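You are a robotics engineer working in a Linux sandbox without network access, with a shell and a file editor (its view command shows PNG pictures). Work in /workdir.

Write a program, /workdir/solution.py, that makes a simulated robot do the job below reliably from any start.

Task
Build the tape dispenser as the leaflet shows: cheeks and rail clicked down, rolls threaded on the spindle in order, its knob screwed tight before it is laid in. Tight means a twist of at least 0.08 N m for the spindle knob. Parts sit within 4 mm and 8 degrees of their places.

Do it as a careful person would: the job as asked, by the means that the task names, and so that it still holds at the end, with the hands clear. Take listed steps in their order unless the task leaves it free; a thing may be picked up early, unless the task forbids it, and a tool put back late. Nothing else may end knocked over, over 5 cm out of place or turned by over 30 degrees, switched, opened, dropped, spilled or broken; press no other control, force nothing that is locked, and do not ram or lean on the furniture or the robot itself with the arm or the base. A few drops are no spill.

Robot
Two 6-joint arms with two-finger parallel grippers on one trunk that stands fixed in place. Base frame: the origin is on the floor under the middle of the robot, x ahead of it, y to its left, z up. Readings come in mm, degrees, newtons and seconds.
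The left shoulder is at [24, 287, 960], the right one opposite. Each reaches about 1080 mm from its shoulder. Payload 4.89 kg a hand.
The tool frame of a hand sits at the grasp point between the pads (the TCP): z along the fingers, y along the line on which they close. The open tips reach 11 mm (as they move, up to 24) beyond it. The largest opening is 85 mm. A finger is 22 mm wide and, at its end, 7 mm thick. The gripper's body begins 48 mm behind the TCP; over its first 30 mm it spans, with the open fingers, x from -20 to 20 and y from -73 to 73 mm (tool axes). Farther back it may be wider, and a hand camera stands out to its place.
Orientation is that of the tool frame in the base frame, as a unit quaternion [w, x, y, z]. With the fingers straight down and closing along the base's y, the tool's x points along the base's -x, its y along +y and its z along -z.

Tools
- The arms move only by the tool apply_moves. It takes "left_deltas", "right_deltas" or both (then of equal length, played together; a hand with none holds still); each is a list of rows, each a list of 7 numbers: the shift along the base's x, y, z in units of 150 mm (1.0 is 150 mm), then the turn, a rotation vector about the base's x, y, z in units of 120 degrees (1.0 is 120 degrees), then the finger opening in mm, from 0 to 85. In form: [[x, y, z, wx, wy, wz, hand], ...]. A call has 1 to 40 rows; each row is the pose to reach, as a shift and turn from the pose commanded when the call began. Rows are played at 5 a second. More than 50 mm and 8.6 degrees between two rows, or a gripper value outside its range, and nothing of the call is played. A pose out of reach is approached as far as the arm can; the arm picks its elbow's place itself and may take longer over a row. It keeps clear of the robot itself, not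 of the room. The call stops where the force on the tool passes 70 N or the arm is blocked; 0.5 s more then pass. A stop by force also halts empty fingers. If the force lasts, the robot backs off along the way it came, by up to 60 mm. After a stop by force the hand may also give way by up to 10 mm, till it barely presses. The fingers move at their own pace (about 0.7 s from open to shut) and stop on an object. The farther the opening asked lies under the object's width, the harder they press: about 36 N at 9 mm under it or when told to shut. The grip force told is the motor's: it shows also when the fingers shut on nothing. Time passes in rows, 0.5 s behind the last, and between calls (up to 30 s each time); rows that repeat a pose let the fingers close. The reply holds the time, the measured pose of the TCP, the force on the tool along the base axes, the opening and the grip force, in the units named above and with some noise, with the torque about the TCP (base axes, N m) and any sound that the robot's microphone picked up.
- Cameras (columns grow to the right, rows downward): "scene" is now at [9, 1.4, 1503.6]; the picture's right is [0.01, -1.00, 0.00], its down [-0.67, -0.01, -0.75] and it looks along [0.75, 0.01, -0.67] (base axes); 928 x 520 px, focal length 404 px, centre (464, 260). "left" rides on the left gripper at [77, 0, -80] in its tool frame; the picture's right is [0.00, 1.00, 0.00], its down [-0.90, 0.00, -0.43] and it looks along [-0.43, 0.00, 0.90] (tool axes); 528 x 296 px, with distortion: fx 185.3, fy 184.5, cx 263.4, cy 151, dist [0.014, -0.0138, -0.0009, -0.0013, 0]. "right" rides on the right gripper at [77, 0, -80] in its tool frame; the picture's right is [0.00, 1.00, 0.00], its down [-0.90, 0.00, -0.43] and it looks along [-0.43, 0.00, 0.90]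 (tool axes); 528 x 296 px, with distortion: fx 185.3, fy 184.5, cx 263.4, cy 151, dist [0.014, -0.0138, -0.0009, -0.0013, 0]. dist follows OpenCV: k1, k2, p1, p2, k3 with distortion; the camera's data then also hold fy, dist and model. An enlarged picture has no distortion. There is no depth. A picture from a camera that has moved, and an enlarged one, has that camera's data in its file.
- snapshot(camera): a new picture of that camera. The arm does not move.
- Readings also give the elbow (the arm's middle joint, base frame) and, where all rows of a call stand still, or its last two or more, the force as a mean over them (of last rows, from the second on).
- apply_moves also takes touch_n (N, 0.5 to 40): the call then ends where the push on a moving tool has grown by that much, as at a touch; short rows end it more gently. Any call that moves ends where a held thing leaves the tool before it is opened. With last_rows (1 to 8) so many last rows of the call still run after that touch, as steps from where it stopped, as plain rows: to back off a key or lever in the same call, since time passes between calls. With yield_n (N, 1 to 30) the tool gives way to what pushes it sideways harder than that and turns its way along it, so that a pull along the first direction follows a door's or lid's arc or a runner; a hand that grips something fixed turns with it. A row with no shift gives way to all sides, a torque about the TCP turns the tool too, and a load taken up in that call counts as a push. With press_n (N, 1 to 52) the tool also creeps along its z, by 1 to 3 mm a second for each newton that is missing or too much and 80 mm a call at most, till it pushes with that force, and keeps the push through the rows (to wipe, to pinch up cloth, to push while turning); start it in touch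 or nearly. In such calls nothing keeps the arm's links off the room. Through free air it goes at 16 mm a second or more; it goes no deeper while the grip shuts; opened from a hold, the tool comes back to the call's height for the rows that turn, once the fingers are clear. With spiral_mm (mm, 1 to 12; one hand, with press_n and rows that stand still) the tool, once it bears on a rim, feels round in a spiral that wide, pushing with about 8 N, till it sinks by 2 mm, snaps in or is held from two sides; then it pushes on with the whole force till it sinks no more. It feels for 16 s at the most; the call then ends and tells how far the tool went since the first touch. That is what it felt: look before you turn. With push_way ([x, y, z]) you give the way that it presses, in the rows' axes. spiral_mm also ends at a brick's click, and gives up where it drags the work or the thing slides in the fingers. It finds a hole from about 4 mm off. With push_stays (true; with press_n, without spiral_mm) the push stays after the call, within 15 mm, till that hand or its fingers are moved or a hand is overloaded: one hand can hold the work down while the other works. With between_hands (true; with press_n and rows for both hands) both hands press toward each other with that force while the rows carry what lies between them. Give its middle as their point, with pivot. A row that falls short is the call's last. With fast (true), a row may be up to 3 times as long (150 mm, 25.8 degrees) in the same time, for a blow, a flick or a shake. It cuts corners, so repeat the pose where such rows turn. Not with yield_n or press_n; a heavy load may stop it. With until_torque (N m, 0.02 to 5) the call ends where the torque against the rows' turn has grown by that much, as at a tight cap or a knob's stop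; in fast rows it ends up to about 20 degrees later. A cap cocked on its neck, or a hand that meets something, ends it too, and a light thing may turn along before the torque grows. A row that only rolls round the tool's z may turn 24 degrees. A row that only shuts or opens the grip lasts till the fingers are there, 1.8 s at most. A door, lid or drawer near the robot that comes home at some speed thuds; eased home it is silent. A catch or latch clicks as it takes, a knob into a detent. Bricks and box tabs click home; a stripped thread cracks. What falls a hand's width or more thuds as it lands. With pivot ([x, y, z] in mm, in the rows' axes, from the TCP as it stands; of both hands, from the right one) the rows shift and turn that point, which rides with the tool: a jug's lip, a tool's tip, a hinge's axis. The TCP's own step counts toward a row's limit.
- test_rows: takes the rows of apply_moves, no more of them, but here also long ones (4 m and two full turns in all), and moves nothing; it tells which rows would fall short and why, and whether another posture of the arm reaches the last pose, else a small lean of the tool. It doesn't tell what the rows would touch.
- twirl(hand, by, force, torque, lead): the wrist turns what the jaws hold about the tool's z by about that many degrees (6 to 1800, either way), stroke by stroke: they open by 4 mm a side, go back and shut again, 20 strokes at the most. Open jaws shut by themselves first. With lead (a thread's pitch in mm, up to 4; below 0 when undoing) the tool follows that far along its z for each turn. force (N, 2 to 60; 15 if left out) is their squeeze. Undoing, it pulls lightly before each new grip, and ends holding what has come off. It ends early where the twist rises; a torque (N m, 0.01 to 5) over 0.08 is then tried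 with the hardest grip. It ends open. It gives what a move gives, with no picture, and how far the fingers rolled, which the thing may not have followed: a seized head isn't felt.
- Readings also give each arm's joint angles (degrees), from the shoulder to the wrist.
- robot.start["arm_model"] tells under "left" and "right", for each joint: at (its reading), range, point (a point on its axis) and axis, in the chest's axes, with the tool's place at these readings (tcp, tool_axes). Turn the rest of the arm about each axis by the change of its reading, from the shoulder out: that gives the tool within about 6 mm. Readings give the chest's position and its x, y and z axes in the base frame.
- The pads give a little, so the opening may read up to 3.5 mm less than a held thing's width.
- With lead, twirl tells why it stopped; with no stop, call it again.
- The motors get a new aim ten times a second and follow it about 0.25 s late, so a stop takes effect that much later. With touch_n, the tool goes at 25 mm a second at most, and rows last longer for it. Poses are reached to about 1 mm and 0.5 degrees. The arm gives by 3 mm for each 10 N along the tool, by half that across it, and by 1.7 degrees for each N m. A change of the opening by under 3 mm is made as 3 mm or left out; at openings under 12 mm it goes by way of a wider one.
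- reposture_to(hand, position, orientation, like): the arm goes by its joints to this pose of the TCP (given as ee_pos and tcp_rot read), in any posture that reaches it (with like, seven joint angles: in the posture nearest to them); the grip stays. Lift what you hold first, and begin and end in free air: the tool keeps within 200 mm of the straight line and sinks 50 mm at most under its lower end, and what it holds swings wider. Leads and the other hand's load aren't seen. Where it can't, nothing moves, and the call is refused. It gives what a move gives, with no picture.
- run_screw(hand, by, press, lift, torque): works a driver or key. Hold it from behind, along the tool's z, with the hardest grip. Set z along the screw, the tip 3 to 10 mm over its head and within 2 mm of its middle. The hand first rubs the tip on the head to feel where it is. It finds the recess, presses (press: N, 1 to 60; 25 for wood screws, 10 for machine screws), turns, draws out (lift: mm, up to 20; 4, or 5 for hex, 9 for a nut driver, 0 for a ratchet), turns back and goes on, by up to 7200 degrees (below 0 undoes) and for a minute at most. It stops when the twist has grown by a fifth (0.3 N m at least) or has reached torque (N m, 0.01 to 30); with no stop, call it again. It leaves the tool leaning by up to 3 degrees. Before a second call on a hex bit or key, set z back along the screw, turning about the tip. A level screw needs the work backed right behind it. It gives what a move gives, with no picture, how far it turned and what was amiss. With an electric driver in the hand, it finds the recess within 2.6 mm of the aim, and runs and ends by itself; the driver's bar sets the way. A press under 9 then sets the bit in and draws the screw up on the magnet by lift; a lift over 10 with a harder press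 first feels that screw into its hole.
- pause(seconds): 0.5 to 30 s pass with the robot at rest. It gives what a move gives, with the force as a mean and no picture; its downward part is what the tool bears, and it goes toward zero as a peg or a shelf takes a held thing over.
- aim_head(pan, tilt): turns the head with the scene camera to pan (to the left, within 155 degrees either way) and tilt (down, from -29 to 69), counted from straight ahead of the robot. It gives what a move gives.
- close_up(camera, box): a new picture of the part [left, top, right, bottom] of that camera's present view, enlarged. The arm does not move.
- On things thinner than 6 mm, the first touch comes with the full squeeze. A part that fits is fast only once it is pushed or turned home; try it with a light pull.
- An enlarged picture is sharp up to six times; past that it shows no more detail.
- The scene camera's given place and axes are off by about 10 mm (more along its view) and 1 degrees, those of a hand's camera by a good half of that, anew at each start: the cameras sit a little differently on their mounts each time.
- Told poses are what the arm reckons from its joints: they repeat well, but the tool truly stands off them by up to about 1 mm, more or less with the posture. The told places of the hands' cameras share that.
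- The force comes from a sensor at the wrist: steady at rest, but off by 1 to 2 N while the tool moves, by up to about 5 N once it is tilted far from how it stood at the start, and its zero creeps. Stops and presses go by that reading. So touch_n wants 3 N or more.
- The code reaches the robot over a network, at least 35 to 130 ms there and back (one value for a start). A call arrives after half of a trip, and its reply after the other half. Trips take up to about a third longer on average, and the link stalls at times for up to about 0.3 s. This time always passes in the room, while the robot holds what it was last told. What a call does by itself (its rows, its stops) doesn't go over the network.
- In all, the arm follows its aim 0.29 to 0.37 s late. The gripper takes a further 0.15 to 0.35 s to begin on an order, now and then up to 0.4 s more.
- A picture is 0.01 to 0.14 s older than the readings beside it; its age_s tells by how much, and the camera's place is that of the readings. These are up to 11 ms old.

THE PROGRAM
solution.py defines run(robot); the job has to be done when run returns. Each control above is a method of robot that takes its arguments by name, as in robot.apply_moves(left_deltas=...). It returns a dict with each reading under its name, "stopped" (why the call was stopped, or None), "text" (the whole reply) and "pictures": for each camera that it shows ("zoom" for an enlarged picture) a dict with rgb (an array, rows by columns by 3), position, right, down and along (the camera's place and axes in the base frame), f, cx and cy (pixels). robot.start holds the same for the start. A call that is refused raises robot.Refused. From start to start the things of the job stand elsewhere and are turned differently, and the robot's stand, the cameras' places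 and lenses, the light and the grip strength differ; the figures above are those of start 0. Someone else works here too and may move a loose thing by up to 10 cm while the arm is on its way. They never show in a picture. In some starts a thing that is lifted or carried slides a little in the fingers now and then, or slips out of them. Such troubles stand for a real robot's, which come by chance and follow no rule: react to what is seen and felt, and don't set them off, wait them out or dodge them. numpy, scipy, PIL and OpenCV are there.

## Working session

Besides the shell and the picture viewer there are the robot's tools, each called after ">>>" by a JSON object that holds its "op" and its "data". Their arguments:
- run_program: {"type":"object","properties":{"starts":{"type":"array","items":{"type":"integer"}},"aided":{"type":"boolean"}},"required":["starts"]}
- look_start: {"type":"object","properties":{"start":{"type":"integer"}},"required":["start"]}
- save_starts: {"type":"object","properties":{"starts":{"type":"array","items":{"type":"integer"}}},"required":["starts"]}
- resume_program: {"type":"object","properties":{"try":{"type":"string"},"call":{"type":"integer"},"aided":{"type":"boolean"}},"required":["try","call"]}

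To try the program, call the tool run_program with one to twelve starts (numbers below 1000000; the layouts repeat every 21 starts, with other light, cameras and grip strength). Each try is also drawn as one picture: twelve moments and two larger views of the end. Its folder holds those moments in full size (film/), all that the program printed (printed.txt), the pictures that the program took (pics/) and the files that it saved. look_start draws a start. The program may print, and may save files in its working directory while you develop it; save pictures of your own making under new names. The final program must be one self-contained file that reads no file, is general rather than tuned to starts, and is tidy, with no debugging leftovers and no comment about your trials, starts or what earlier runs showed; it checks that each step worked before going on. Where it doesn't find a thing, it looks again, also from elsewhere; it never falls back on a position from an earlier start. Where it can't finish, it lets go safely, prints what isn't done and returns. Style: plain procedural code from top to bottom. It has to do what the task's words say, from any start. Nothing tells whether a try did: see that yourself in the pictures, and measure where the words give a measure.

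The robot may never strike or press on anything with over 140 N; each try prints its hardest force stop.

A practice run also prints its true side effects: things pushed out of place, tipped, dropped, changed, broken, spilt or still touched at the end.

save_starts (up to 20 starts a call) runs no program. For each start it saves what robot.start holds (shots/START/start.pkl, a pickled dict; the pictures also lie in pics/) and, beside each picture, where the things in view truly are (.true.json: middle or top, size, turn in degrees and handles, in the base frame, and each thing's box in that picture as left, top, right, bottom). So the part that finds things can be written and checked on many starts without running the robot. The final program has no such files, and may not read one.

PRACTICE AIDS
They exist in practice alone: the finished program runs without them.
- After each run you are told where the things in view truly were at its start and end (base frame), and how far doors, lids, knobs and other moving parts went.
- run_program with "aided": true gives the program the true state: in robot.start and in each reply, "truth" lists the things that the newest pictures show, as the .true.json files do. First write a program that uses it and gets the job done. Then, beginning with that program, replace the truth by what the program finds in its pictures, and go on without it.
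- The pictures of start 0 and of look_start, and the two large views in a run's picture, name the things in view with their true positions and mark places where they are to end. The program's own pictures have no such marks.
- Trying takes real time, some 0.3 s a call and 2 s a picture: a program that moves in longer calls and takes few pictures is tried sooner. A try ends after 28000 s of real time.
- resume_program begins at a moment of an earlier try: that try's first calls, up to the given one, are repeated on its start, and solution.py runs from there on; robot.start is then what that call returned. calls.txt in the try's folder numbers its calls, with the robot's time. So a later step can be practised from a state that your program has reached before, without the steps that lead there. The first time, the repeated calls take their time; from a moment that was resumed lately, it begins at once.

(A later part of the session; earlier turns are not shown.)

```bash
cd /workdir && ls && wc -l src/* && cat dev/par.sh && nproc
```

```text
build.py
dev
exp
pics
runs
shots
solution.py
src
start0
survey
tmp
   106 src/10_head.py
   150 src/20_shapes.py
   137 src/30_arm.py
   122 src/40_motion.py
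   216 src/50_vision.py
   223 src/55_search.py
   393 src/60_look.py
   302 src/70_grasp.py
   127 src/75_arrange.py
   412 src/80_steps.py
    75 src/90_run.py
  2263 total
#!/bin/bash
# par.sh script [args-before] : runs starts 0..19 on two cores
export OMP_NUM_THREADS=1 OPENBLAS_NUM_THREADS=1
python "$@" 0 1 2 3 4 5 6 7 8 9 > /tmp/a.txt 2>&1 &
python "$@" 10 11 12 13 14 15 16 17 18 19 > /tmp/b.txt 2>&1; wait; cat /tmp/a.txt /tmp/b.txt
2
```

```bash
cd /workdir && cat src/10_head* src/20_shapes* src/30_arm*
```

```text
"""Builds the tape dispenser: cheeks, rail, rolls, knob, then the spindle is laid in.

Lengths are in mm and angles in degrees. A pose is a 4 x 4 matrix in the robot's base frame.
`job` holds all that is known: the last readings, where things lie and what the hands hold.
"""
from functools import lru_cache
from itertools import product
from types import SimpleNamespace

import cv2
import numpy as np
from scipy import ndimage
from scipy.optimize import least_squares, linear_sum_assignment
from scipy.spatial.distance import cdist
from scipy.spatial.transform import Rotation

HANDS = ("left", "right")
OTHER = {"left": "right", "right": "left"}
X, Y, Z = np.eye(3)


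class Setback(Exception):
    """A step did not work out; the text says why."""


def supposing(job, **changes):
    """The job as it would be with some items of its tables changed; None takes a thing off the table."""
    trial = SimpleNamespace(**{key: {**value, **changes[key]} if key in changes else value
                               for key, value in vars(job).items()})
    trial.things = {name: pose for name, pose in trial.things.items() if pose is not None}
    return trial


def without(job, names):
    return supposing(job, things=dict.fromkeys(names))


def waver(job, count=None):
    """Added to the worth of choices after a setback, so that the same thing isn't tried over and over."""
    return job.chance.uniform(0, 0.3 * min(job.setbacks, 2), count)


# ---------------------------------------------------------------- poses

def unit(vectors):
    vectors = np.asarray(vectors, float)
    return vectors / np.maximum(np.linalg.norm(vectors, axis=-1, keepdims=True), 1e-9)


def shift(x=0.0, y=0.0, z=0.0):
    pose = np.eye(4)
    pose[:3, 3] = x, y, z
    return pose


def turn(axis, degrees=1.0):
    pose = np.eye(4)
    pose[:3, :3] = cv2.Rodrigues(np.radians(degrees) * np.asarray(axis, float))[0]
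    return pose


def nudge(six):
    """The pose for three shifts and a rotation vector."""
    return shift(*six[:3]) @ turn(six[3:])


def backed(tools, distance):
    return tools @ shift(z=-distance)


def raised(poses, height):
    return shift(z=height) @ poses


def inverse(pose):
    return np.linalg.inv(pose)


def place(pose, points):
    """Points carried by a pose, or by each of many poses."""
    turned = np.asarray(points, float) @ np.swapaxes(pose[..., :3, :3], -1, -2)
    return turned + (pose[..., None, :3, 3] if pose.ndim > 2 else pose[:3, 3])


def step_between(start, end):
    """Shift and rotation vector, along the base axes, that lead from one pose to another."""
    rotation = Rotation.from_matrix(end[..., :3, :3] @ np.swapaxes(start[..., :3, :3], -1, -2))
    return end[..., :3, 3] - start[..., :3, 3], rotation.as_rotvec(degrees=True)


def apart(start, end):
    """Distance and angle between two poses."""
    return [np.linalg.norm(step, axis=-1) for step in step_between(start, end)]


def straight(start, end, spacing=5.0):
    """Poses on the straight way from one pose to another."""
    move, spin = step_between(start, end)
    count = int(max(np.linalg.norm(move), 3 * np.linalg.norm(spin)) / spacing) + 2
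    shares = np.linspace(0, 1, count)[:, None]
    poses = np.tile(start, (count, 1, 1))
    poses[:, :3, :3] = Rotation.from_rotvec(shares * spin, degrees=True).as_matrix() @ start[:3, :3]
    poses[:, :3, 3] += shares * move
    return poses


# ---------------------------------------------------------------- shapes

def prism(outline, low, high, frame=np.eye(4), plain=False):
    """An outline in x and y, drawn out along z. A plain solid lacks the thing's own colour."""
    outline = np.array(outline, float)
    return SimpleNamespace(outline=outline, round=False, frame=frame, plain=plain,
                           low=np.append(outline.min(0), low), high=np.append(outline.max(0), high))


def block(xs, ys, zs, frame=np.eye(4), plain=False):
    return prism([(xs[0], ys[0]), (xs[1], ys[0]), (xs[1], ys[1]), (xs[0], ys[1])], *zs, frame, plain)


def lathe(outline, frame=np.eye(4), plain=False):
    """An outline of (radius, height) points, turned round z."""
    outline = np.array(outline, float)
    radius, top = outline.max(0)
    return SimpleNamespace(outline=outline, round=True, frame=frame, plain=plain,
                           low=np.array([-radius, -radius, outline[:, 1].min()]),
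                           high=np.array([radius, radius, top]))


def carried(solid, pose, plain=False):
    return SimpleNamespace(**dict(vars(solid), frame=pose @ solid.frame, plain=solid.plain or plain))


ROLLS = ["roll pink", "roll orange", "roll yellow", "roll green", "roll teal", "roll purple"]
CHEEKS = ["cheek one", "cheek two"]
LEAFLETS = ["leaflet one", "leaflet two"]
PARTS = ["base", "spindle", *CHEEKS, "rail", "knob", *ROLLS]
TABLE_HEIGHT = 740.0
BASE_TOP = 20.5
PEG_HEIGHT = 10.5
PEGS = [(-59.25, -6), (-59.25, 26), (59.25, -6), (59.25, 26), (-30, -33), (30, -33)]
SEATS = {"cheek": [shift(x, 10, BASE_TOP) @ turn(Z, 90) for x in (-59.25, 59.25)],
         "rail": [shift(0, -33, BASE_TOP)]}
ROLL_HEIGHT = 15.0
FLANGE_TOP = 33.0
BARREL_TOP = 125.5
STUD_TOP = 138.0
CRADLE = shift(-79.25, 10, BASE_TOP + 36) @ turn(Y, 90)
LEAN = turn(Y, 28) @ turn(Z, -90) @ turn(X, 90)
CHEEK_SIDE = [(27, 0), (27, 30), (17, 52), (9.5, 52), (6.5, 47.3), (6.5, 30)]
SPINDLE_FOOT = [(0, 0), (18, 0), (18, 11), (5.8, 11), (5.8, 29), (19, 29), (19, FLANGE_TOP)]
KNOB_OUTLINE = [(0, 0), (19, 0), (19, 4), (5.8, 4), (5.8, 22), (18.2, 22), (18.2, 32), (0, 33)]
SHAPES = {
    "table": [block((-300, 300), (-600, 600), (-30, 0))],
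    "wall": [block((300, 400), (-1500, 1500), (-100, 1500))],
    "leaflet": [block((-210, 210), (0, 297), (-2, 0), LEAN), block((0, 190), (-210, 210), (0, 2))],
    "base": [block((-95, 95), (-45, 45), (4, BASE_TOP)), block((-92, 92), (-42, 42), (0, 4), plain=True)]
    + [lathe([(0, 0), (2.9, 0), (2.9, PEG_HEIGHT), (0, PEG_HEIGHT)], shift(*peg, BASE_TOP), True) for peg in PEGS],
    "cheek": [prism(CHEEK_SIDE + [(-x, z) for x, z in CHEEK_SIDE[::-1]], -7, 7, turn(X, 90))],
    "rail": [block((-45, 45), (-7, 7), (0, 24))],
    "roll": [lathe([(inner, 0), (outer, 0), (outer, ROLL_HEIGHT), (inner, ROLL_HEIGHT)], plain=inner < 15)
             for inner, outer in ((14.8, 16.2), (16.2, 22))],
    "spindle": [lathe(SPINDLE_FOOT + [(14.1, FLANGE_TOP), (14.1, 122.3), (12, BARREL_TOP), (0, BARREL_TOP)]),
                lathe([(0, BARREL_TOP), (2.8, BARREL_TOP), (2.8, STUD_TOP - 1), (0, STUD_TOP)], plain=True)],
    "knob": [lathe(KNOB_OUTLINE)],
}
FURNITURE = {"table": np.eye(4), "wall": np.eye(4), LEAFLETS[0]: shift(72, 250), LEAFLETS[1]: shift(72, -300)}
SHAPES["desk"] = SHAPES["table"] + [carried(solid, FURNITURE[name]) for name in LEAFLETS for solid in SHAPES["leaflet"]]
STANDING, LYING, ON_END, UPENDED = np.eye(4), turn(X, 90), turn(Y, 90), turn(X, 180)
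# the ways in which a thing can rest, each with the turn about the upright after which it looks the same
RESTS = {"base": [(STANDING, 360)],
         "cheek": [(LYING, 360), (STANDING, 180), (UPENDED, 180), (ON_END, 360)],
         "rail": [(LYING, 180), (STANDING, 180), (ON_END, 180)],
         "roll": [(STANDING, 1), (LYING, 180)],
         "spindle": [(STANDING, 1), (LYING, 360)],
         "knob": [(STANDING, 1), (LYING, 360), (UPENDED, 1)]}


def kind_of(name):
    """Things are named by their kind and, if there are several, a second word: "roll pink"."""
    return name.split()[0]


def outline_distance(outline, points, on_axis):
    """Signed distance from flat points to a closed outline; a side on the turning axis is no surface."""
    start, side = outline, np.roll(outline, -1, 0) - outline
    dx, dy = points[:, :1] - start[:, 0], points[:, 1:] - start[:, 1]
    share = np.clip((dx * side[:, 0] + dy * side[:, 1]) / (side ** 2).sum(1), 0, 1)
    distance = np.hypot(dx - share * side[:, 0], dy - share * side[:, 1])
    if on_axis:
        distance = distance[:, (start[:, 0] > 0) | (side[:, 0] != 0)]
    crossed = ((dy >= 0) != (dy >= side[:, 1])) & ((dx * side[:, 1] - dy * side[:, 0]) * side[:, 1] < 0)
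    return np.where(crossed.sum(1) % 2, -1, 1) * distance.min(1)


def distance_to(kind, pose, points, exact_within=30.0):
    """Signed distance from points to a thing; farther off, its solids' boxes stand in for it."""
    nearest = np.full(len(points), np.inf)
    for solid in SHAPES[kind]:
        local = place(inverse(pose @ solid.frame), points)
        beyond = np.maximum(solid.low - local, local - solid.high)
        distance = np.sqrt((np.maximum(beyond, 0) ** 2).sum(1))
        close = distance < exact_within
        if solid.round:
            flat = np.column_stack([np.hypot(*local[close, :2].T), local[close, 2]])
            distance[close] = outline_distance(solid.outline, flat, True)
        else:
            across, along = outline_distance(solid.outline, local[close, :2], False), beyond[close, 2]
            distance[close] = (np.hypot(np.maximum(across, 0), np.maximum(along, 0))
                               + np.minimum(np.maximum(across, along), 0))
        nearest = np.minimum(nearest, distance)
    return nearest


def along_line(start, end, spacing):
    count = max(1, round(np.linalg.norm(np.subtract(end, start)) / spacing))
    return np.array(start) + np.outer((np.arange(count) + 0.5) / count, np.subtract(end, start))


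def ring(radius, height, spacing):
    angles = np.linspace(0, 2 * np.pi, max(6, round(2 * np.pi * radius / spacing)), endpoint=False)
    return np.column_stack([radius * np.cos(angles), radius * np.sin(angles), np.full(len(angles), height)])


@lru_cache(None)
def skin(kind, spacing):
    """Points all over a thing's surface, and which of them have the thing's own colour."""
    points, coloured = [], []
    for solid in SHAPES[kind]:
        sides = zip(solid.outline, np.roll(solid.outline, -1, 0))
        rim = np.vstack([solid.outline] + [along_line(start, end, spacing) for start, end in sides])
        if solid.round:
            local = np.vstack([ring(radius, height, spacing) for radius, height in rim if radius > 0])
        else:
            xs, ys, zs = [np.linspace(low, high, int((high - low) / spacing) + 2)
                          for low, high in zip(solid.low, solid.high)]
            face = np.array(list(product(xs, ys)))
            face = face[outline_distance(solid.outline, face, False) < 0]
            local = np.array([(*p, z) for z in zs for p in rim] + [(*p, z) for z in zs[[0, -1]] for p in face])
        points.append(place(solid.frame, local))
        coloured.append(np.full(len(local), not solid.plain))
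    return np.vstack(points), np.concatenate(coloured)


@lru_cache(None)
def bounds_of(kind):
    """The lowest and the highest corner of the box round a thing."""
    corners = np.vstack([place(solid.frame, list(product(*zip(solid.low, solid.high)))) for solid in SHAPES[kind]])
    return np.array([corners.min(0), corners.max(0)])


def middle_of(kind):
    return bounds_of(kind).mean(0)


def lowest_of(kind, pose):
    return place(pose, skin(kind, 5.0)[0])[:, 2].min()
# ---------------------------------------------------------------- the arms and what they could hit

SHOULDER = np.array([60.0, 420.0, 960.0])
MIRROR = {"left": np.eye(4), "right": np.diag([1.0, -1.0, 1.0, 1.0])}
JOINT_LOW = np.array([-165, -90, 14, -60, 22, -170])
JOINT_HIGH = np.array([165, 107, 158, 267, 158, 170])
PARKED = np.array([-8.0, -22.0, 112.0, 90.0, 90.0, -8.0])
HAND_CAMERA = shift(77, 0, -80) @ turn(Y, -25.5) @ turn(Z, 90)
WORKING_WIDTH = 760.0
UPWARD = 0.25
CLUTTER_CORNER = np.array([-400.0, -700.0, 0.0])
CLUTTER_CELL = 8.0


def arm_at(hand, joints):
    """For rows of six joint angles: the tool's poses, and the middles and radii of balls that fill the links."""
    pan, lift, bend, pitch, yaw, roll = np.radians(np.atleast_2d(joints)).T[..., None]
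    out = np.cos(pan) * X - np.sin(pan) * Y
    side = np.sin(pan) * X + np.cos(pan) * Y
    shoulder = SHOULDER - 138 * side
    elbow = shoulder + 425 * (np.sin(lift) * out + np.cos(lift) * Z)
    wrist = elbow + 131 * side + 392 * (np.sin(lift + bend) * out + np.cos(lift + bend) * Z)
    link = np.cos(lift + bend - pitch) * out - np.sin(lift + bend - pitch) * Z
    z = np.sin(yaw) * np.cross(side, link) - np.cos(yaw) * side
    x = np.sin(roll) * np.cross(z, link) - np.cos(roll) * link
    bent, flange = wrist - 127 * side, wrist - 127 * side + 100 * link
    tools = np.tile(np.eye(4), (len(z), 1, 1))
    tools[:, :3] = np.stack([x, np.cross(z, x), z, flange + 242 * z], -1)
    limbs = [(shoulder, elbow, 6, 75), (elbow + 131 * side, wrist, 8, 54), (wrist + 22 * side, wrist, 2, 68),
             (wrist - 40 * side, bent, 3, 54), (bent - 22 * link, flange, 3, 54), (flange - 22 * z, flange + 40 * z, 2, 54)]
    middles = np.concatenate([np.linspace(start, end, count, axis=1) for start, end, count, _ in limbs], 1)
    radii = np.concatenate([np.full(count, radius) for _, _, count, radius in limbs])
    return MIRROR[hand] @ tools @ MIRROR[hand], middles @ MIRROR[hand][:3, :3], radii


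def joints_for(hand, tools):
    """Joint angles for tool poses, elbow up and wrist unflipped; not-a-number where out of reach."""
    tools = MIRROR[hand] @ np.reshape(tools, (-1, 4, 4)) @ MIRROR[hand]
    x, z = tools[:, :3, 0], tools[:, :3, 2]
    flange = tools[:, :3, 3] - 242 * z - SHOULDER
    with np.errstate(invalid="ignore"):
        pan = -np.arctan2(flange[:, 1], flange[:, 0]) - np.arcsin(134 / np.hypot(flange[:, 0], flange[:, 1]))
        out = np.outer(np.cos(pan), X) - np.outer(np.sin(pan), Y)
        side = np.cross(Z, out)
        link = unit(np.cross(z, side))
        wrist = flange - 100 * link
        ahead, height = (wrist * out).sum(1), wrist[:, 2]
        bend = np.arccos((ahead ** 2 + height ** 2 - 425 ** 2 - 392 ** 2) / (2 * 425 * 392))
        lift = np.arctan2(ahead, height) - np.arctan2(392 * np.sin(bend), 425 + 392 * np.cos(bend))
        pitch = (lift + bend + np.arctan2(link[:, 2], (link * out).sum(1)) + 1.35) % (2 * np.pi) - 1.35
        yaw = np.arccos(-(z * side).sum(1))
        roll = np.arctan2((x * np.cross(z, link)).sum(1), -(x * link).sum(1))
    return np.degrees(np.column_stack([pan, lift, bend, pitch, yaw, roll]))


def joint_room(joints):
    """How far the nearest joint is from its limit; below zero where a pose is out of reach."""
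    return np.nan_to_num(np.minimum(joints - JOINT_LOW, JOINT_HIGH - joints).min(-1), nan=-99.0)


def tip_reach(opening):
    """How far the fingertips stand beyond the tool's grasp point."""
    return np.sqrt(57 ** 2 - (opening / 2 - 5.5) ** 2) - 32.4


@lru_cache(None)
def gripper_balls(opening):
    """Rows of x, y, z and radius in the tool's frame; the first 30 fill the pads."""
    tip, half = tip_reach(opening), opening / 2
    swing = np.radians(46 * (1 - opening / 85) - 7)
    knuckle = (30.6 + 31.7 * np.cos(swing), -83.5 + 31.7 * np.sin(swing))
    chain = [(30.6, -83.5), knuckle, (half + 25.7, tip - 51), (half + 9, tip - 30)]
    outer = np.vstack([np.linspace(start, end, 4)[:3] for start, end in zip(chain, chain[1:])])
    inner = np.linspace((17, -70), (half + 9, tip - 45), 3)
    pads = [(x, half + 3.5, tip - back, 3.5) for x in (-7.5, 0, 7.5) for back in (3.5, 10, 17, 24, 31)]
    rest = [(x, half + 6.8, tip - back, 6.8) for x in (-5, 5) for back in (13, 22, 31)]
    rest += [(x, y, z, 9.5) for x in (-6, 6) for y, z in outer] + [(x, y, z, 9.5) for x in (-11, 11) for y, z in inner]
    rest += [(0, 15, -69, 21)]
    body = [(*point, 21) for point in ring(22, -94, 18)] + [(0, 0, z, 45) for z in (-115, -145, -175)]
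    body += [(-42, 0, -92, 19), (-42, 0, -110, 19), (55, 0, -100, 21), (78, 0, -97, 24)]
    pads, rest = np.array(pads), np.array(rest)
    return np.vstack([pads, pads * [1, -1, 1, 1], rest, rest * [1, -1, 1, 1], body])


def robot_balls(hand, tools, opening, load=None):
    """Middles and radii of balls that fill an arm, its gripper and its load, for each tool pose."""
    balls = gripper_balls(round(opening))
    if load:
        points = place(load.grip, skin(kind_of(load.name), 9.0)[0])
        balls = np.vstack([balls, np.column_stack([points, np.zeros(len(points))])])
    _, links, radii = arm_at(hand, np.nan_to_num(joints_for(hand, tools)))
    middles = np.concatenate([place(np.reshape(tools, (-1, 4, 4)), balls[:, :3]), links], 1)
    return middles, np.concatenate([balls[:, 3], radii])


def robot_now(job, hand):
    middles, radii = robot_balls(hand, job.tool[hand], job.opening[hand], job.load[hand])
    return middles[0], radii


def room_at(job, points, skip=()):
    """Distance from points to the nearest thing on the table, the table itself or the wall."""
    room = np.full(len(points), 200.0)
    spare = {"leaflet": -6 if job.cramped else 6, "wall": 30, "table": job.headroom}
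    for name, pose in job.things.items():
        kind = kind_of(name)
        if name in skip:
            continue
        near = slice(None)
        if kind not in ("table", "wall", "leaflet"):
            near = np.abs(points - pose[:3, 3]).max(1) < 260
        room[near] = np.minimum(room[near], distance_to(kind, pose, points[near]) - spare.get(kind, 0))
    if job.clutter is not None:
        cells = (place(inverse(job.things["table"]), points) - CLUTTER_CORNER) / CLUTTER_CELL
        room = np.minimum(room, ndimage.map_coordinates(job.clutter, cells.T, order=1, cval=200.0))
    return room


def clearance(job, hand, tools, opening, load=None, skip=(), alone=False):
    """For each tool pose, how far the arm and its load keep from all else; below zero if it can't be taken."""
    tools = np.reshape(tools, (-1, 4, 4))
    clear = np.full(len(tools), -99.0)
    reached = np.flatnonzero(joint_room(joints_for(hand, tools)) > 0)
    others, other_radii = robot_now(job, OTHER[hand])
    for batch in np.array_split(reached, len(reached) // 100 + 1) if len(reached) else []:
        middles, radii = robot_balls(hand, tools[batch], opening, load)
        points = middles.reshape(-1, 3)
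        room = np.minimum(room_at(job, points, skip), WORKING_WIDTH - np.abs(points[:, 1]))
        trunk = np.hypot(np.maximum(points[:, 0] - 60, 0), np.maximum(np.abs(points[:, 1]) - 60, 0)) - 90
        room = np.where(trunk < 100, np.minimum(room, trunk), room)
        if not alone:
            near = np.flatnonzero((cdist(points, others[::8]).min(1) < 260))
            room[near] = np.minimum(room[near], (cdist(points[near], others) - other_radii).min(1))
        clear[batch] = (room.reshape(len(batch), -1) - radii - job.girth * (radii > 50)).min(1)
    return clear
```

```bash
cd /workdir && cat src/40_motion* src/70_grasp*
```

```text
# ---------------------------------------------------------------- moving

def note(job, reply):
    """Keeps a reply's readings, and counts the clicks that are heard."""
    job.reply = reply
    job.clicks += any(sound in str(reply.get("heard")) for sound in ("snap", "click"))
    for hand in HANDS:
        w, x, y, z = reply[hand + "_tcp_rot"]
        job.tool[hand] = shift(*reply[hand + "_ee_pos"])
        job.tool[hand][:3, :3] = Rotation.from_quat([x, y, z, w]).as_matrix()
        job.opening[hand] = float(np.clip(reply[hand + "_finger_gap"], 0, 85))
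    return reply


def send(job, hand, tools, **options):
    """Plays tool poses as the rows of one call."""
    moves, spins = step_between(job.tool[hand], np.reshape(tools, (-1, 4, 4)))
    rows = np.column_stack([moves / 150, spins / 120, np.full(len(moves), job.asked[hand])])
    return note(job, job.robot.apply_moves(**{hand + "_deltas": rows.tolist()}, **options))


def paced(path, pace):
    """Poses along a path, at most `pace` mm from each other, closer together at both ends."""
    distances, angles = apart(path[:-1], path[1:])
    spent = np.append(0, np.cumsum(np.maximum(distances / pace, angles / min(7.5, pace / 3)) + 1e-6))
    ramp = min(2.0, spent[-1] / 2)
    times = np.linspace(0, spent[-1] + 2 * ramp, int(spent[-1] + 2 * ramp) + 2)[1:]
    eased = np.interp(times, [0, ramp, 2 * ramp, times[-1] - 2 * ramp + 1e-9, times[-1] - ramp, times[-1]],
                      [0, ramp / 4, ramp, spent[-1] - ramp, spent[-1] - ramp / 4, spent[-1]])
    poses = []
    for position in np.interp(eased, spent, np.arange(len(path))):
        index = min(int(position), len(path) - 2)
        move, spin = step_between(path[index], path[index + 1])
        pose = turn(spin, position - index) @ path[index]
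        pose[:3, 3] = path[index, :3, 3] + (position - index) * move
        poses.append(pose)
    return np.array(poses)


def follow(job, hand, path, pace=40.0, **options):
    """Moves along a path and checks that the tool got there. If the arm was held up, it keeps farther off next time."""
    poses = paced(path, pace)
    for batch in np.array_split(poses, len(poses) // 39 + 1):
        stopped = send(job, hand, [*batch, batch[-1]], **options)["stopped"]
        if stopped:
            job.girth += 8 * ("blocked" in stopped)
            raise Setback(f"the {hand} arm was stopped: {stopped}")
    distance, angle = apart(job.tool[hand], path[-1])
    if distance > 6 or angle > 4:
        job.girth += 8
        raise Setback(f"the {hand} arm fell short by {distance:.0f} mm and {angle:.0f} degrees")


def glide(job, hand, goal, pace=15.0):
    follow(job, hand, straight(job.tool[hand], goal), pace)


def set_fingers(job, hand, opening):
    job.asked[hand] = float(np.clip(opening, 0, 85))
    return send(job, hand, [job.tool[hand]] * 2)


def arc(hand, start, end, height):
    """A way that turns the wrist as its joints would, while the tool rises to a height and goes straight across."""
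    first, last = joints_for(hand, np.array([start, end]))
    length = np.linalg.norm(end[:3, 3] - start[:3, 3])
    shares = np.linspace(0, 1, int(max(length / 14, np.abs(last - first).max() / 3)) + 2)[:, None]
    across = arm_at(hand, first + shares * (last - first))[0]
    if height is not None:
        across[:, :3, 3] = start[:3, 3] + shares * (end[:3, 3] - start[:3, 3])
        across[:, 2, 3] = np.maximum(across[:, 2, 3], height)
    return np.concatenate([straight(start, across[0], 10), across[1:-1], straight(across[-1], end, 10)])


def passable(job, hand, path, margin, rise=0.15):
    """Whether a path keeps a margin from everything; near its ends it may keep as little as they do."""
    joints = joints_for(hand, path)
    if joint_room(joints).min() < -3 or np.abs(np.diff(joints, axis=0)).max() > 20:
        return False
    clear = clearance(job, hand, path, job.opening[hand], job.load[hand])
    gone = np.append(0, np.cumsum(apart(path[:-1], path[1:])[0]))
    wanted = np.minimum(clear[0] + rise * gone, clear[-1] + rise * (gone[-1] - gone)) - 1.5
    return bool(np.all(clear >= np.minimum(wanted, margin)))


def find_way(job, hand, goal):
    """A free path for the tool. A load is carried as low as it can be."""
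    start, heights = job.tool[hand], [TABLE_HEIGHT + rise for rise in (0, 60, 90, 120, 160, 200, 250, 320)]
    ways = heights + [None] if job.load[hand] else [None] + heights
    direct = [arc(hand, start, goal, height) for height in ways]
    for path in direct:
        if passable(job, hand, path, 14):
            return path
    chance = np.random.default_rng(0)
    halfway = joints_for(hand, np.array([start, goal])).mean(0)
    stops = arm_at(hand, halfway + chance.normal(0, [14, 14, 18, 30, 25, 50], (400, 6)))[0]
    stops = stops[(stops[:, 2, 2] < UPWARD) & (clearance(job, hand, stops, job.opening[hand], job.load[hand]) > 25)]
    detours = apart(start, stops)[0] + apart(goal, stops)[0]
    for stop in stops[np.argsort(detours)][:80:2]:
        for height in (None, TABLE_HEIGHT + 120):
            path = np.concatenate([arc(hand, start, stop, height), arc(hand, stop, goal, height)])
            if passable(job, hand, path, 10):
                return path
    for path in direct:
        if passable(job, hand, path, 6, 0.03):
            return path
    raise Setback(f"no free way for the {hand} arm")


def travel(job, hand, goal):
    follow(job, hand, find_way(job, hand, goal), 30.0 if job.load[hand] else 45.0)


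def park(job, hand):
    """Takes an arm out of the head camera's way, swung outward where there is room for that."""
    goal, wide = arm_at(hand, [PARKED, PARKED + [-28, 8, -6, 2, 0, -28]])[0]
    if clearance(job, hand, wide, 85)[0] > 95:
        goal = wide
    if apart(job.tool[hand], goal)[0] > 10:
        travel(job, hand, goal)


# ---------------------------------------------------------------- choosing grasps

FINGER_PLAY = 18.0
STAND_OFF = 75.0
GIVE = 0.45
SPINS = np.array([turn(Z, yaw) for yaw in range(0, 360, 15)])
ROUND = SPINS[:12, :3, 0]
# lines on which the fingers can close: a point between the pads, the line's direction, the width there
PINCHES = {
    "cheek": [((0, 0, 15), X, 54), ((13, 0, 26), Z, 52), ((-13, 0, 26), Z, 52), ((0, 0, 27), Y, 14)],
    "rail": [((x, 0, 12), way, width) for x in (-33, 0, 33) for way, width in ((Z, 24), (Y, 14))],
    "end of cheek": [((0, 0, z), X, 54) for z in (2, 28)] + [((x, 0, 26), Z, 52) for x in (-24, -19, 19, 24)],
    "end of rail": [((x, 0, 12), way, width) for x in (-41, 41) for way, width in ((Z, 24), (Y, 14))],
    "roll": [((0, 0, ROLL_HEIGHT / 2), way, 44) for way in ROUND],
    "knob": [((0, 0, 27), way, 36) for way in ROUND],
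    "spindle": [((0, 0, z), way, 28) for way in ROUND for z in (70, 105)],
    "rolls": [((0, 0, FLANGE_TOP + 3 * ROLL_HEIGHT), way, 44) for way in ROUND],
}


def pinch(point, approach, closing, width, tilt, depth, across=0.0):
    """A grasp that comes along `approach`, tilted about the closing line, with a point `depth` behind the tips."""
    frame = shift(*point)
    frame[:3, :3] = np.column_stack([np.cross(closing, approach), closing, approach])
    return SimpleNamespace(hold=frame @ turn(Y, tilt) @ shift(-across, 0, depth - tip_reach(width)),
                           width=width, opening=min(width + FINGER_PLAY, 85), tilt=tilt)


def grasps_from_above(kind, pose, pinches, tilts):
    """Grasps, in a thing's frame, that keep the fingertips just off the level on which it rests.
    They close level, unless the thing lies askew."""
    down, floor, grasps = -pose[2, :3], lowest_of(kind, pose), []
    for (point, way, width), sign, tilt in product(pinches, (1, -1), tilts):
        slant = abs(way @ down)
        if slant < (0.13 if np.abs(down).max() > 0.99 or SHAPES[kind][0].round else 0.7):
            rise = place(pose, point)[2] - floor - slant * (width / 2 + 12)
            across = -tilt / 7.5 if rise < 18 else 0.0
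            spare = rise - 1.5 - (11 - abs(across)) * abs(np.sin(np.radians(tilt)))
            depth = np.clip(spare / max(np.cos(np.radians(tilt)), 0.1), 3, 10)
            grasps.append(pinch(point, unit(down - (down @ way) * way), sign * way, width, tilt, depth, across))
    return grasps


def ease(job, hand, tools, opening, lift, near):
    """How well an arm can come to each tool pose and go from it, along the fingers and straight up: below zero
    not at all, then up to 1 with more room and less stretch. The things named in `near` need only be missed."""
    ways = np.stack([tools, backed(tools, 25), backed(tools, 50), raised(tools, lift / 2), raised(tools, lift)], 1)
    rating = np.minimum(joint_room(joints_for(hand, ways)).reshape(len(ways), -1).min(1) / 20, 1)
    for skip, least, plenty in ((near, 4, 16), ((), 0.5, 1.5)):
        good = rating > 0
        if good.any():
            clear = clearance(job, hand, ways[good], opening, None, skip, True)
            rating[good] = np.minimum(rating[good], (clear.reshape(good.sum(), -1).min(1) - least) / (plenty - least))
    return rating


def rate_grasps(job, hand, pose, grasps, lift, near):
    ratings = np.full(len(grasps), -1.0)
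    for opening in {grasp.opening for grasp in grasps}:
        which = [index for index, grasp in enumerate(grasps) if grasp.opening == opening]
        ratings[which] = ease(job, hand, pose @ np.array([grasps[index].hold for index in which]), opening, lift, near)
    return ratings


def plan_carry(job, name, grasps, goals, lift, host, hands=HANDS):
    """Ways to carry a thing to one of some goal poses with one grasp, the best first.
    Of grasps that differ only by a turn of the thing, just the handiest one is tried."""
    plans, pose, middle = [], job.things[name], middle_of(kind_of(name))
    gone = supposing(job, things={name: None})
    for hand in hands:
        picking, tried = rate_grasps(job, hand, pose, grasps, 30, (name, "table", "base")), set()
        for index in np.argsort(-picking)[:np.sum(picking > 0)]:
            grasp = grasps[index]
            sort = (grasp.tilt, grasp.width, round(grasp.hold[2, 3]), round(np.linalg.norm(grasp.hold[:3, 3] - middle)))
            if sort not in tried:
                tried.add(sort)
                placing = ease(gone, hand, goals @ grasp.hold, grasp.width + FINGER_PLAY, lift, (host, "table"))
                joints = joints_for(hand, goals @ grasp.hold) - joints_for(hand, pose @ grasp.hold)
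                worth = np.minimum(placing, picking[index]) - np.nan_to_num(np.abs(joints).sum(1)) / 2500
                worth += waver(job) - abs(grasp.tilt) / 600
                plans += [SimpleNamespace(hand=hand, grasp=grasp, goal=goal, worth=value)
                          for goal, value in zip(goals[placing > 0], worth[placing > 0])]
    return sorted(plans, key=lambda plan: -plan.worth)


def best(plans):
    return max(plans, key=lambda plan: plan.worth, default=None)


# ---------------------------------------------------------------- taking things and letting them go

def open_to(job, hand, opening):
    if abs(job.asked[hand] - min(opening, 85)) > 1:
        set_fingers(job, hand, opening)


def stand_off(job, hand, tool):
    """The farthest pose behind a grasp that the arm can take, from where its camera sees the thing."""
    poses = np.array([backed(tool, distance) for distance in np.arange(STAND_OFF, 49, -12.5)])
    free = clearance(job, hand, poses, job.opening[hand]) > 4
    return poses[free.argmax() if free.any() else -1]


def move_in(job, hand, tool):
    """Brings open fingers to a grasp along their own direction, and stops at a touch."""
    entry = backed(tool, min(45, apart(job.tool[hand], tool)[0]))
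    follow(job, hand, np.concatenate([straight(job.tool[hand], entry), straight(entry, tool)]), 8, touch_n=7)


def reach_for(job, hand, name, grasp):
    """Puts the open fingers round a thing, looking at it on the way and again when they are there."""
    open_to(job, hand, grasp.opening)
    travel(job, hand, stand_off(job, hand, job.things[name] @ grasp.hold))
    look_again(job, hand, name)
    move_in(job, hand, job.things[name] @ grasp.hold)
    if look_again(job, hand, name) > 2:
        move_in(job, hand, job.things[name] @ grasp.hold)


def shut_on(job, hand, name, grasp):
    """Shuts the fingers on a thing that they straddle. A single roll is a card tube and is held lightly."""
    set_fingers(job, hand, grasp.width - (4 if name in ROLLS else 14))
    gap = job.opening[hand]
    if abs(gap - grasp.width) > 5 or is_empty(job, hand):
        open_to(job, hand, max(gap + 10, grasp.opening))
        raise Setback(f"the fingers closed to {gap:.0f} mm at the {name}")


def is_empty(job, hand):
    return job.opening[hand] < job.asked[hand] + 1.3


def grip(job, hand, name, grasp, pose):
    """Makes a thing between the fingers the hand's load; the pads centre it."""
    seen = inverse(job.tool[hand]) @ pose
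    shut_on(job, hand, name, grasp)
    job.load[hand] = SimpleNamespace(name=name, grip=shift(y=inverse(grasp.hold)[1, 3] - seen[1, 3]) @ seen,
                                     width=grasp.width)
    job.things.pop(name, None)


def take(job, hand, name, grasp):
    reach_for(job, hand, name, grasp)
    grip(job, hand, name, grasp, job.things[name])
    glide(job, hand, raised(job.tool[hand], 25), 10)


def held_pose(job, hand):
    return job.tool[hand] @ job.load[hand].grip


def tool_for(job, hand, pose):
    """The tool pose that brings a hand's load to a pose."""
    return pose @ inverse(job.load[hand].grip)


def check_load(job, hand):
    if is_empty(job, hand):
        raise Setback(f"the {job.load[hand].name} slipped out of the {hand} hand")


def slide_of(job, hand, views, reach, swing=0):
    """One guess at how a held thing has slid between the pads and swung about the closing line, with its worth.
    What the pictures hardly show, such as a move along the line of sight, is taken to be small."""
    load, tool, pose = job.load[hand], job.tool[hand], held_pose(job, hand)
    freedom, middle = np.zeros((6, 4)), shift(*middle_of(kind_of(load.name)))
    freedom[:3, :3], freedom[3:, 3] = tool[:3, :3], tool[:3, 1]
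    pads = shift(z=tip_reach(load.width) - 6)
    rough = fit(job, views, load.name, tool @ pads @ turn(Y, swing) @ inverse(pads) @ load.grip, reach, freedom)
    found = fit(job, views, load.name, rough.pose, 2, freedom)
    seen = freedom.T @ np.concatenate(step_between(pose @ middle, found.pose @ middle))
    if not found.sightings or np.linalg.norm(seen[:3]) > 23:
        return 0.0, pose
    rates = np.vstack([edges.rates * (edges.trust / edges.scale)[:, None] for edges in found.sightings])
    shown = 30 * len(found.sightings) * rates.T @ rates / len(rates)
    x, _, z = np.radians((inverse(pads) @ load.grip @ middle)[:3, 3])
    unusual = np.array([[1, 0, 0, -z], [0, 1, 0, 0], [0, 0, 1, x], [0, 0, 0, 1]]) / 2
    slide = np.zeros(4)
    for _ in range(4):
        slide = np.linalg.solve(shown + unusual.T @ unusual * 4 / (4 + np.sum((unusual @ slide) ** 2)), shown @ seen)
    doubt = min(np.linalg.norm(unusual @ slide) / 80, 0.09) + (seen - slide) @ shown @ (seen - slide) / 100
    centre = shift(*(pose @ middle)[:3, 3])
    return found.support - doubt, centre @ nudge(freedom @ slide) @ inverse(centre) @ pose


def look_at_load(job, hand, cameras):
    """Finds how a held thing sits in the hand. After a setback it may have swung far round between the pads."""
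    check_load(job, hand)
    load = job.load[hand]
    views = [picture_of(job, camera, kind_of(load.name), held_pose(job, hand), 10) for camera in cameras]
    worth, pose = max([slide_of(job, hand, views, reach) for reach in (3, 6, 10, 15)], key=lambda guess: guess[0])
    if worth < 0.47 and job.setbacks:
        guesses = [(worth, pose)] + [slide_of(job, hand, views, 7, swing) for swing in (-50, -35, -20, 20, 35, 50)]
        worth, pose = max(guesses, key=lambda guess: guess[0] + colour_merit(job, views[0], load.name, guess[1]) / 3)
    keep(job, load.name, views[0], held_pose(job, hand), pose, views[1:])
    trace("in hand", load.name, *cameras, round(worth, 2), round(job.opening[hand], 1),
          np.round(np.ravel(step_between(load.grip @ shift(*middle_of(kind_of(load.name))), inverse(job.tool[hand]) @ pose @ shift(*middle_of(kind_of(load.name))))), 1)[[0, 1, 2, 4]])
    load.grip = inverse(job.tool[hand]) @ pose


def let_go(job, hand):
    """Opens the fingers and draws them back."""
    job.load[hand] = None
    open_to(job, hand, job.opening[hand] + FINGER_PLAY)
    glide(job, hand, backed(job.tool[hand], 50), 12)


def feel_to(job, hand, tool, touch):
    """Moves the tool straight to a pose till the force on it grows by `touch`. Tells whether it did."""
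    poses = paced(straight(job.tool[hand], tool), 4.5)
    for batch in np.array_split(poses, len(poses) // 39 + 1):
        stopped = send(job, hand, [*batch, batch[-1]], touch_n=touch)["stopped"]
        if stopped and "as much as was asked" not in stopped:
            raise Setback(f"the {hand} arm was stopped: {stopped}")
        if stopped:
            return True
    return False


def height_over(job, hand, goal):
    """How far the middle of a hand's load is above its place in a goal pose."""
    middle = middle_of(kind_of(job.load[hand].name))
    return place(held_pose(job, hand), middle)[2] - place(goal, middle)[2]


def lower(job, hand, goal):
    """Lowers the load straight to a pose till it touches, and returns how high above the pose it does."""
    touched = feel_to(job, hand, raised(tool_for(job, hand, goal), -7), 4)
    check_load(job, hand)
    trace("touch", touched, round(height_over(job, hand, goal), 1))
    return height_over(job, hand, goal) if touched else -np.inf


def upward_force(job, hand):
    return note(job, job.robot.pause(seconds=0.5))[hand + "_contact_force"][2]


def press(job, hand, force, **options):
    """Pushes straight down till the wrist reads a force."""
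    send(job, hand, [job.tool[hand]] * 10, press_n=float(force), push_way=[0, 0, -1], **options)
    say(job, hand, job.tool[hand], f"press {force:.0f}")


def bear(job, hand, force):
    """Raises or lowers the springy arm, which is in touch, so that the wrist reads about this force."""
    for _ in range(2):
        send(job, hand, [raised(job.tool[hand], GIVE * (upward_force(job, hand) - force))] * 3)


# ---------------------------------------------------------------- handing over

def grippers_apart(first, second):
    """The gap between two open grippers at their grasps of one thing, the second also on its way there."""
    own, other = [gripper_balls(round(grasp.opening)) for grasp in (first, second)]
    coming = np.array([backed(second.hold, distance) for distance in (0, 20, 45)])
    gaps = cdist(place(first.hold, own[:, :3]), place(coming, other[:, :3]).reshape(-1, 3))
    return (gaps - own[:, 3:] - np.tile(other[:, 3], 3)).min()


def meeting_place(job, name, giver, first, second):
    """A pose of a thing, low over the table, at which both hands can hold it; None if there is none."""
    taker, kind = OTHER[giver], kind_of(name)
    across = unit(first.hold[:3, 2] - second.hold[:3, 2]) * (1 if giver == "right" else -1)
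    up = -unit(first.hold[:3, 2] + second.hold[:3, 2])
    level = np.eye(4)
    level[:3, :3] = np.cross(across, up), across, up
    turns = np.array([turn(Z, yaw) @ turn(Y, pitch) @ turn(X, roll) @ level @ shift(*-middle_of(kind))
                      for yaw, pitch, roll in product(range(-60, 61, 20), (0, -25), (0, -20, 20))])
    turns = turns[np.maximum((turns @ first.hold)[:, 2, 2], (turns @ second.hold)[:, 2, 2]) < UPWARD]
    spots = np.vstack([grid((-220, 0), (-520, 520), 55, height) for height in (60, 95, 140, 190)])
    spots = place(job.things["table"], spots)
    spots = spots[(np.abs(spots[:, 1]) < 260) & (room_at(job, spots) > 55)]
    poses = np.tile(turns, (len(spots), 1, 1))
    poses[:, :3, 3] += np.repeat(spots, len(turns), 0)
    room = np.min([joint_room(joints_for(hand, backed(poses @ grasp.hold, distance)))
                   for hand, grasp in ((giver, first), (taker, second)) for distance in (0, STAND_OFF)], 0)
    below = room_at(job, spots * [1, 1, 0] + TABLE_HEIGHT * Z, ("table",))
    worth = np.minimum(room, 20) + np.repeat(np.minimum(below, 60) / 5 - (spots[:, 2] - TABLE_HEIGHT) / 8, len(turns))
    order = np.argsort(-np.where(room > 3, worth, -np.inf))[:np.sum(room > 3)]
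    for batch in np.array_split(order[:1800], 30):
        for hand, grasp in ((giver, first), (taker, second)):
            for distance in (0, STAND_OFF):
                tools = backed(poses[batch] @ grasp.hold, distance)
                batch = batch[clearance(job, hand, tools, grasp.opening, None, (name,), True) > 20]
        for pose in poses[batch[:8]]:
            waiting = supposing(job, tool={giver: pose @ first.hold}, opening={giver: first.width})
            tools = np.array([backed(pose @ second.hold, distance) for distance in (0, STAND_OFF)])
            if clearance(waiting, taker, tools, second.opening, None, (name,)).min() > 3:
                return pose
    return None


def hand_over(job, giver, grasp, meeting):
    taker, name = OTHER[giver], job.load[giver].name
    open_to(job, taker, grasp.opening)
    travel(job, giver, tool_for(job, giver, meeting))
    travel(job, taker, stand_off(job, taker, meeting @ grasp.hold))
    look_at_load(job, giver, [giver, taker])
    move_in(job, taker, held_pose(job, giver) @ grasp.hold)
    grip(job, taker, name, grasp, held_pose(job, giver))
    let_go(job, giver)
    park(job, giver)
```

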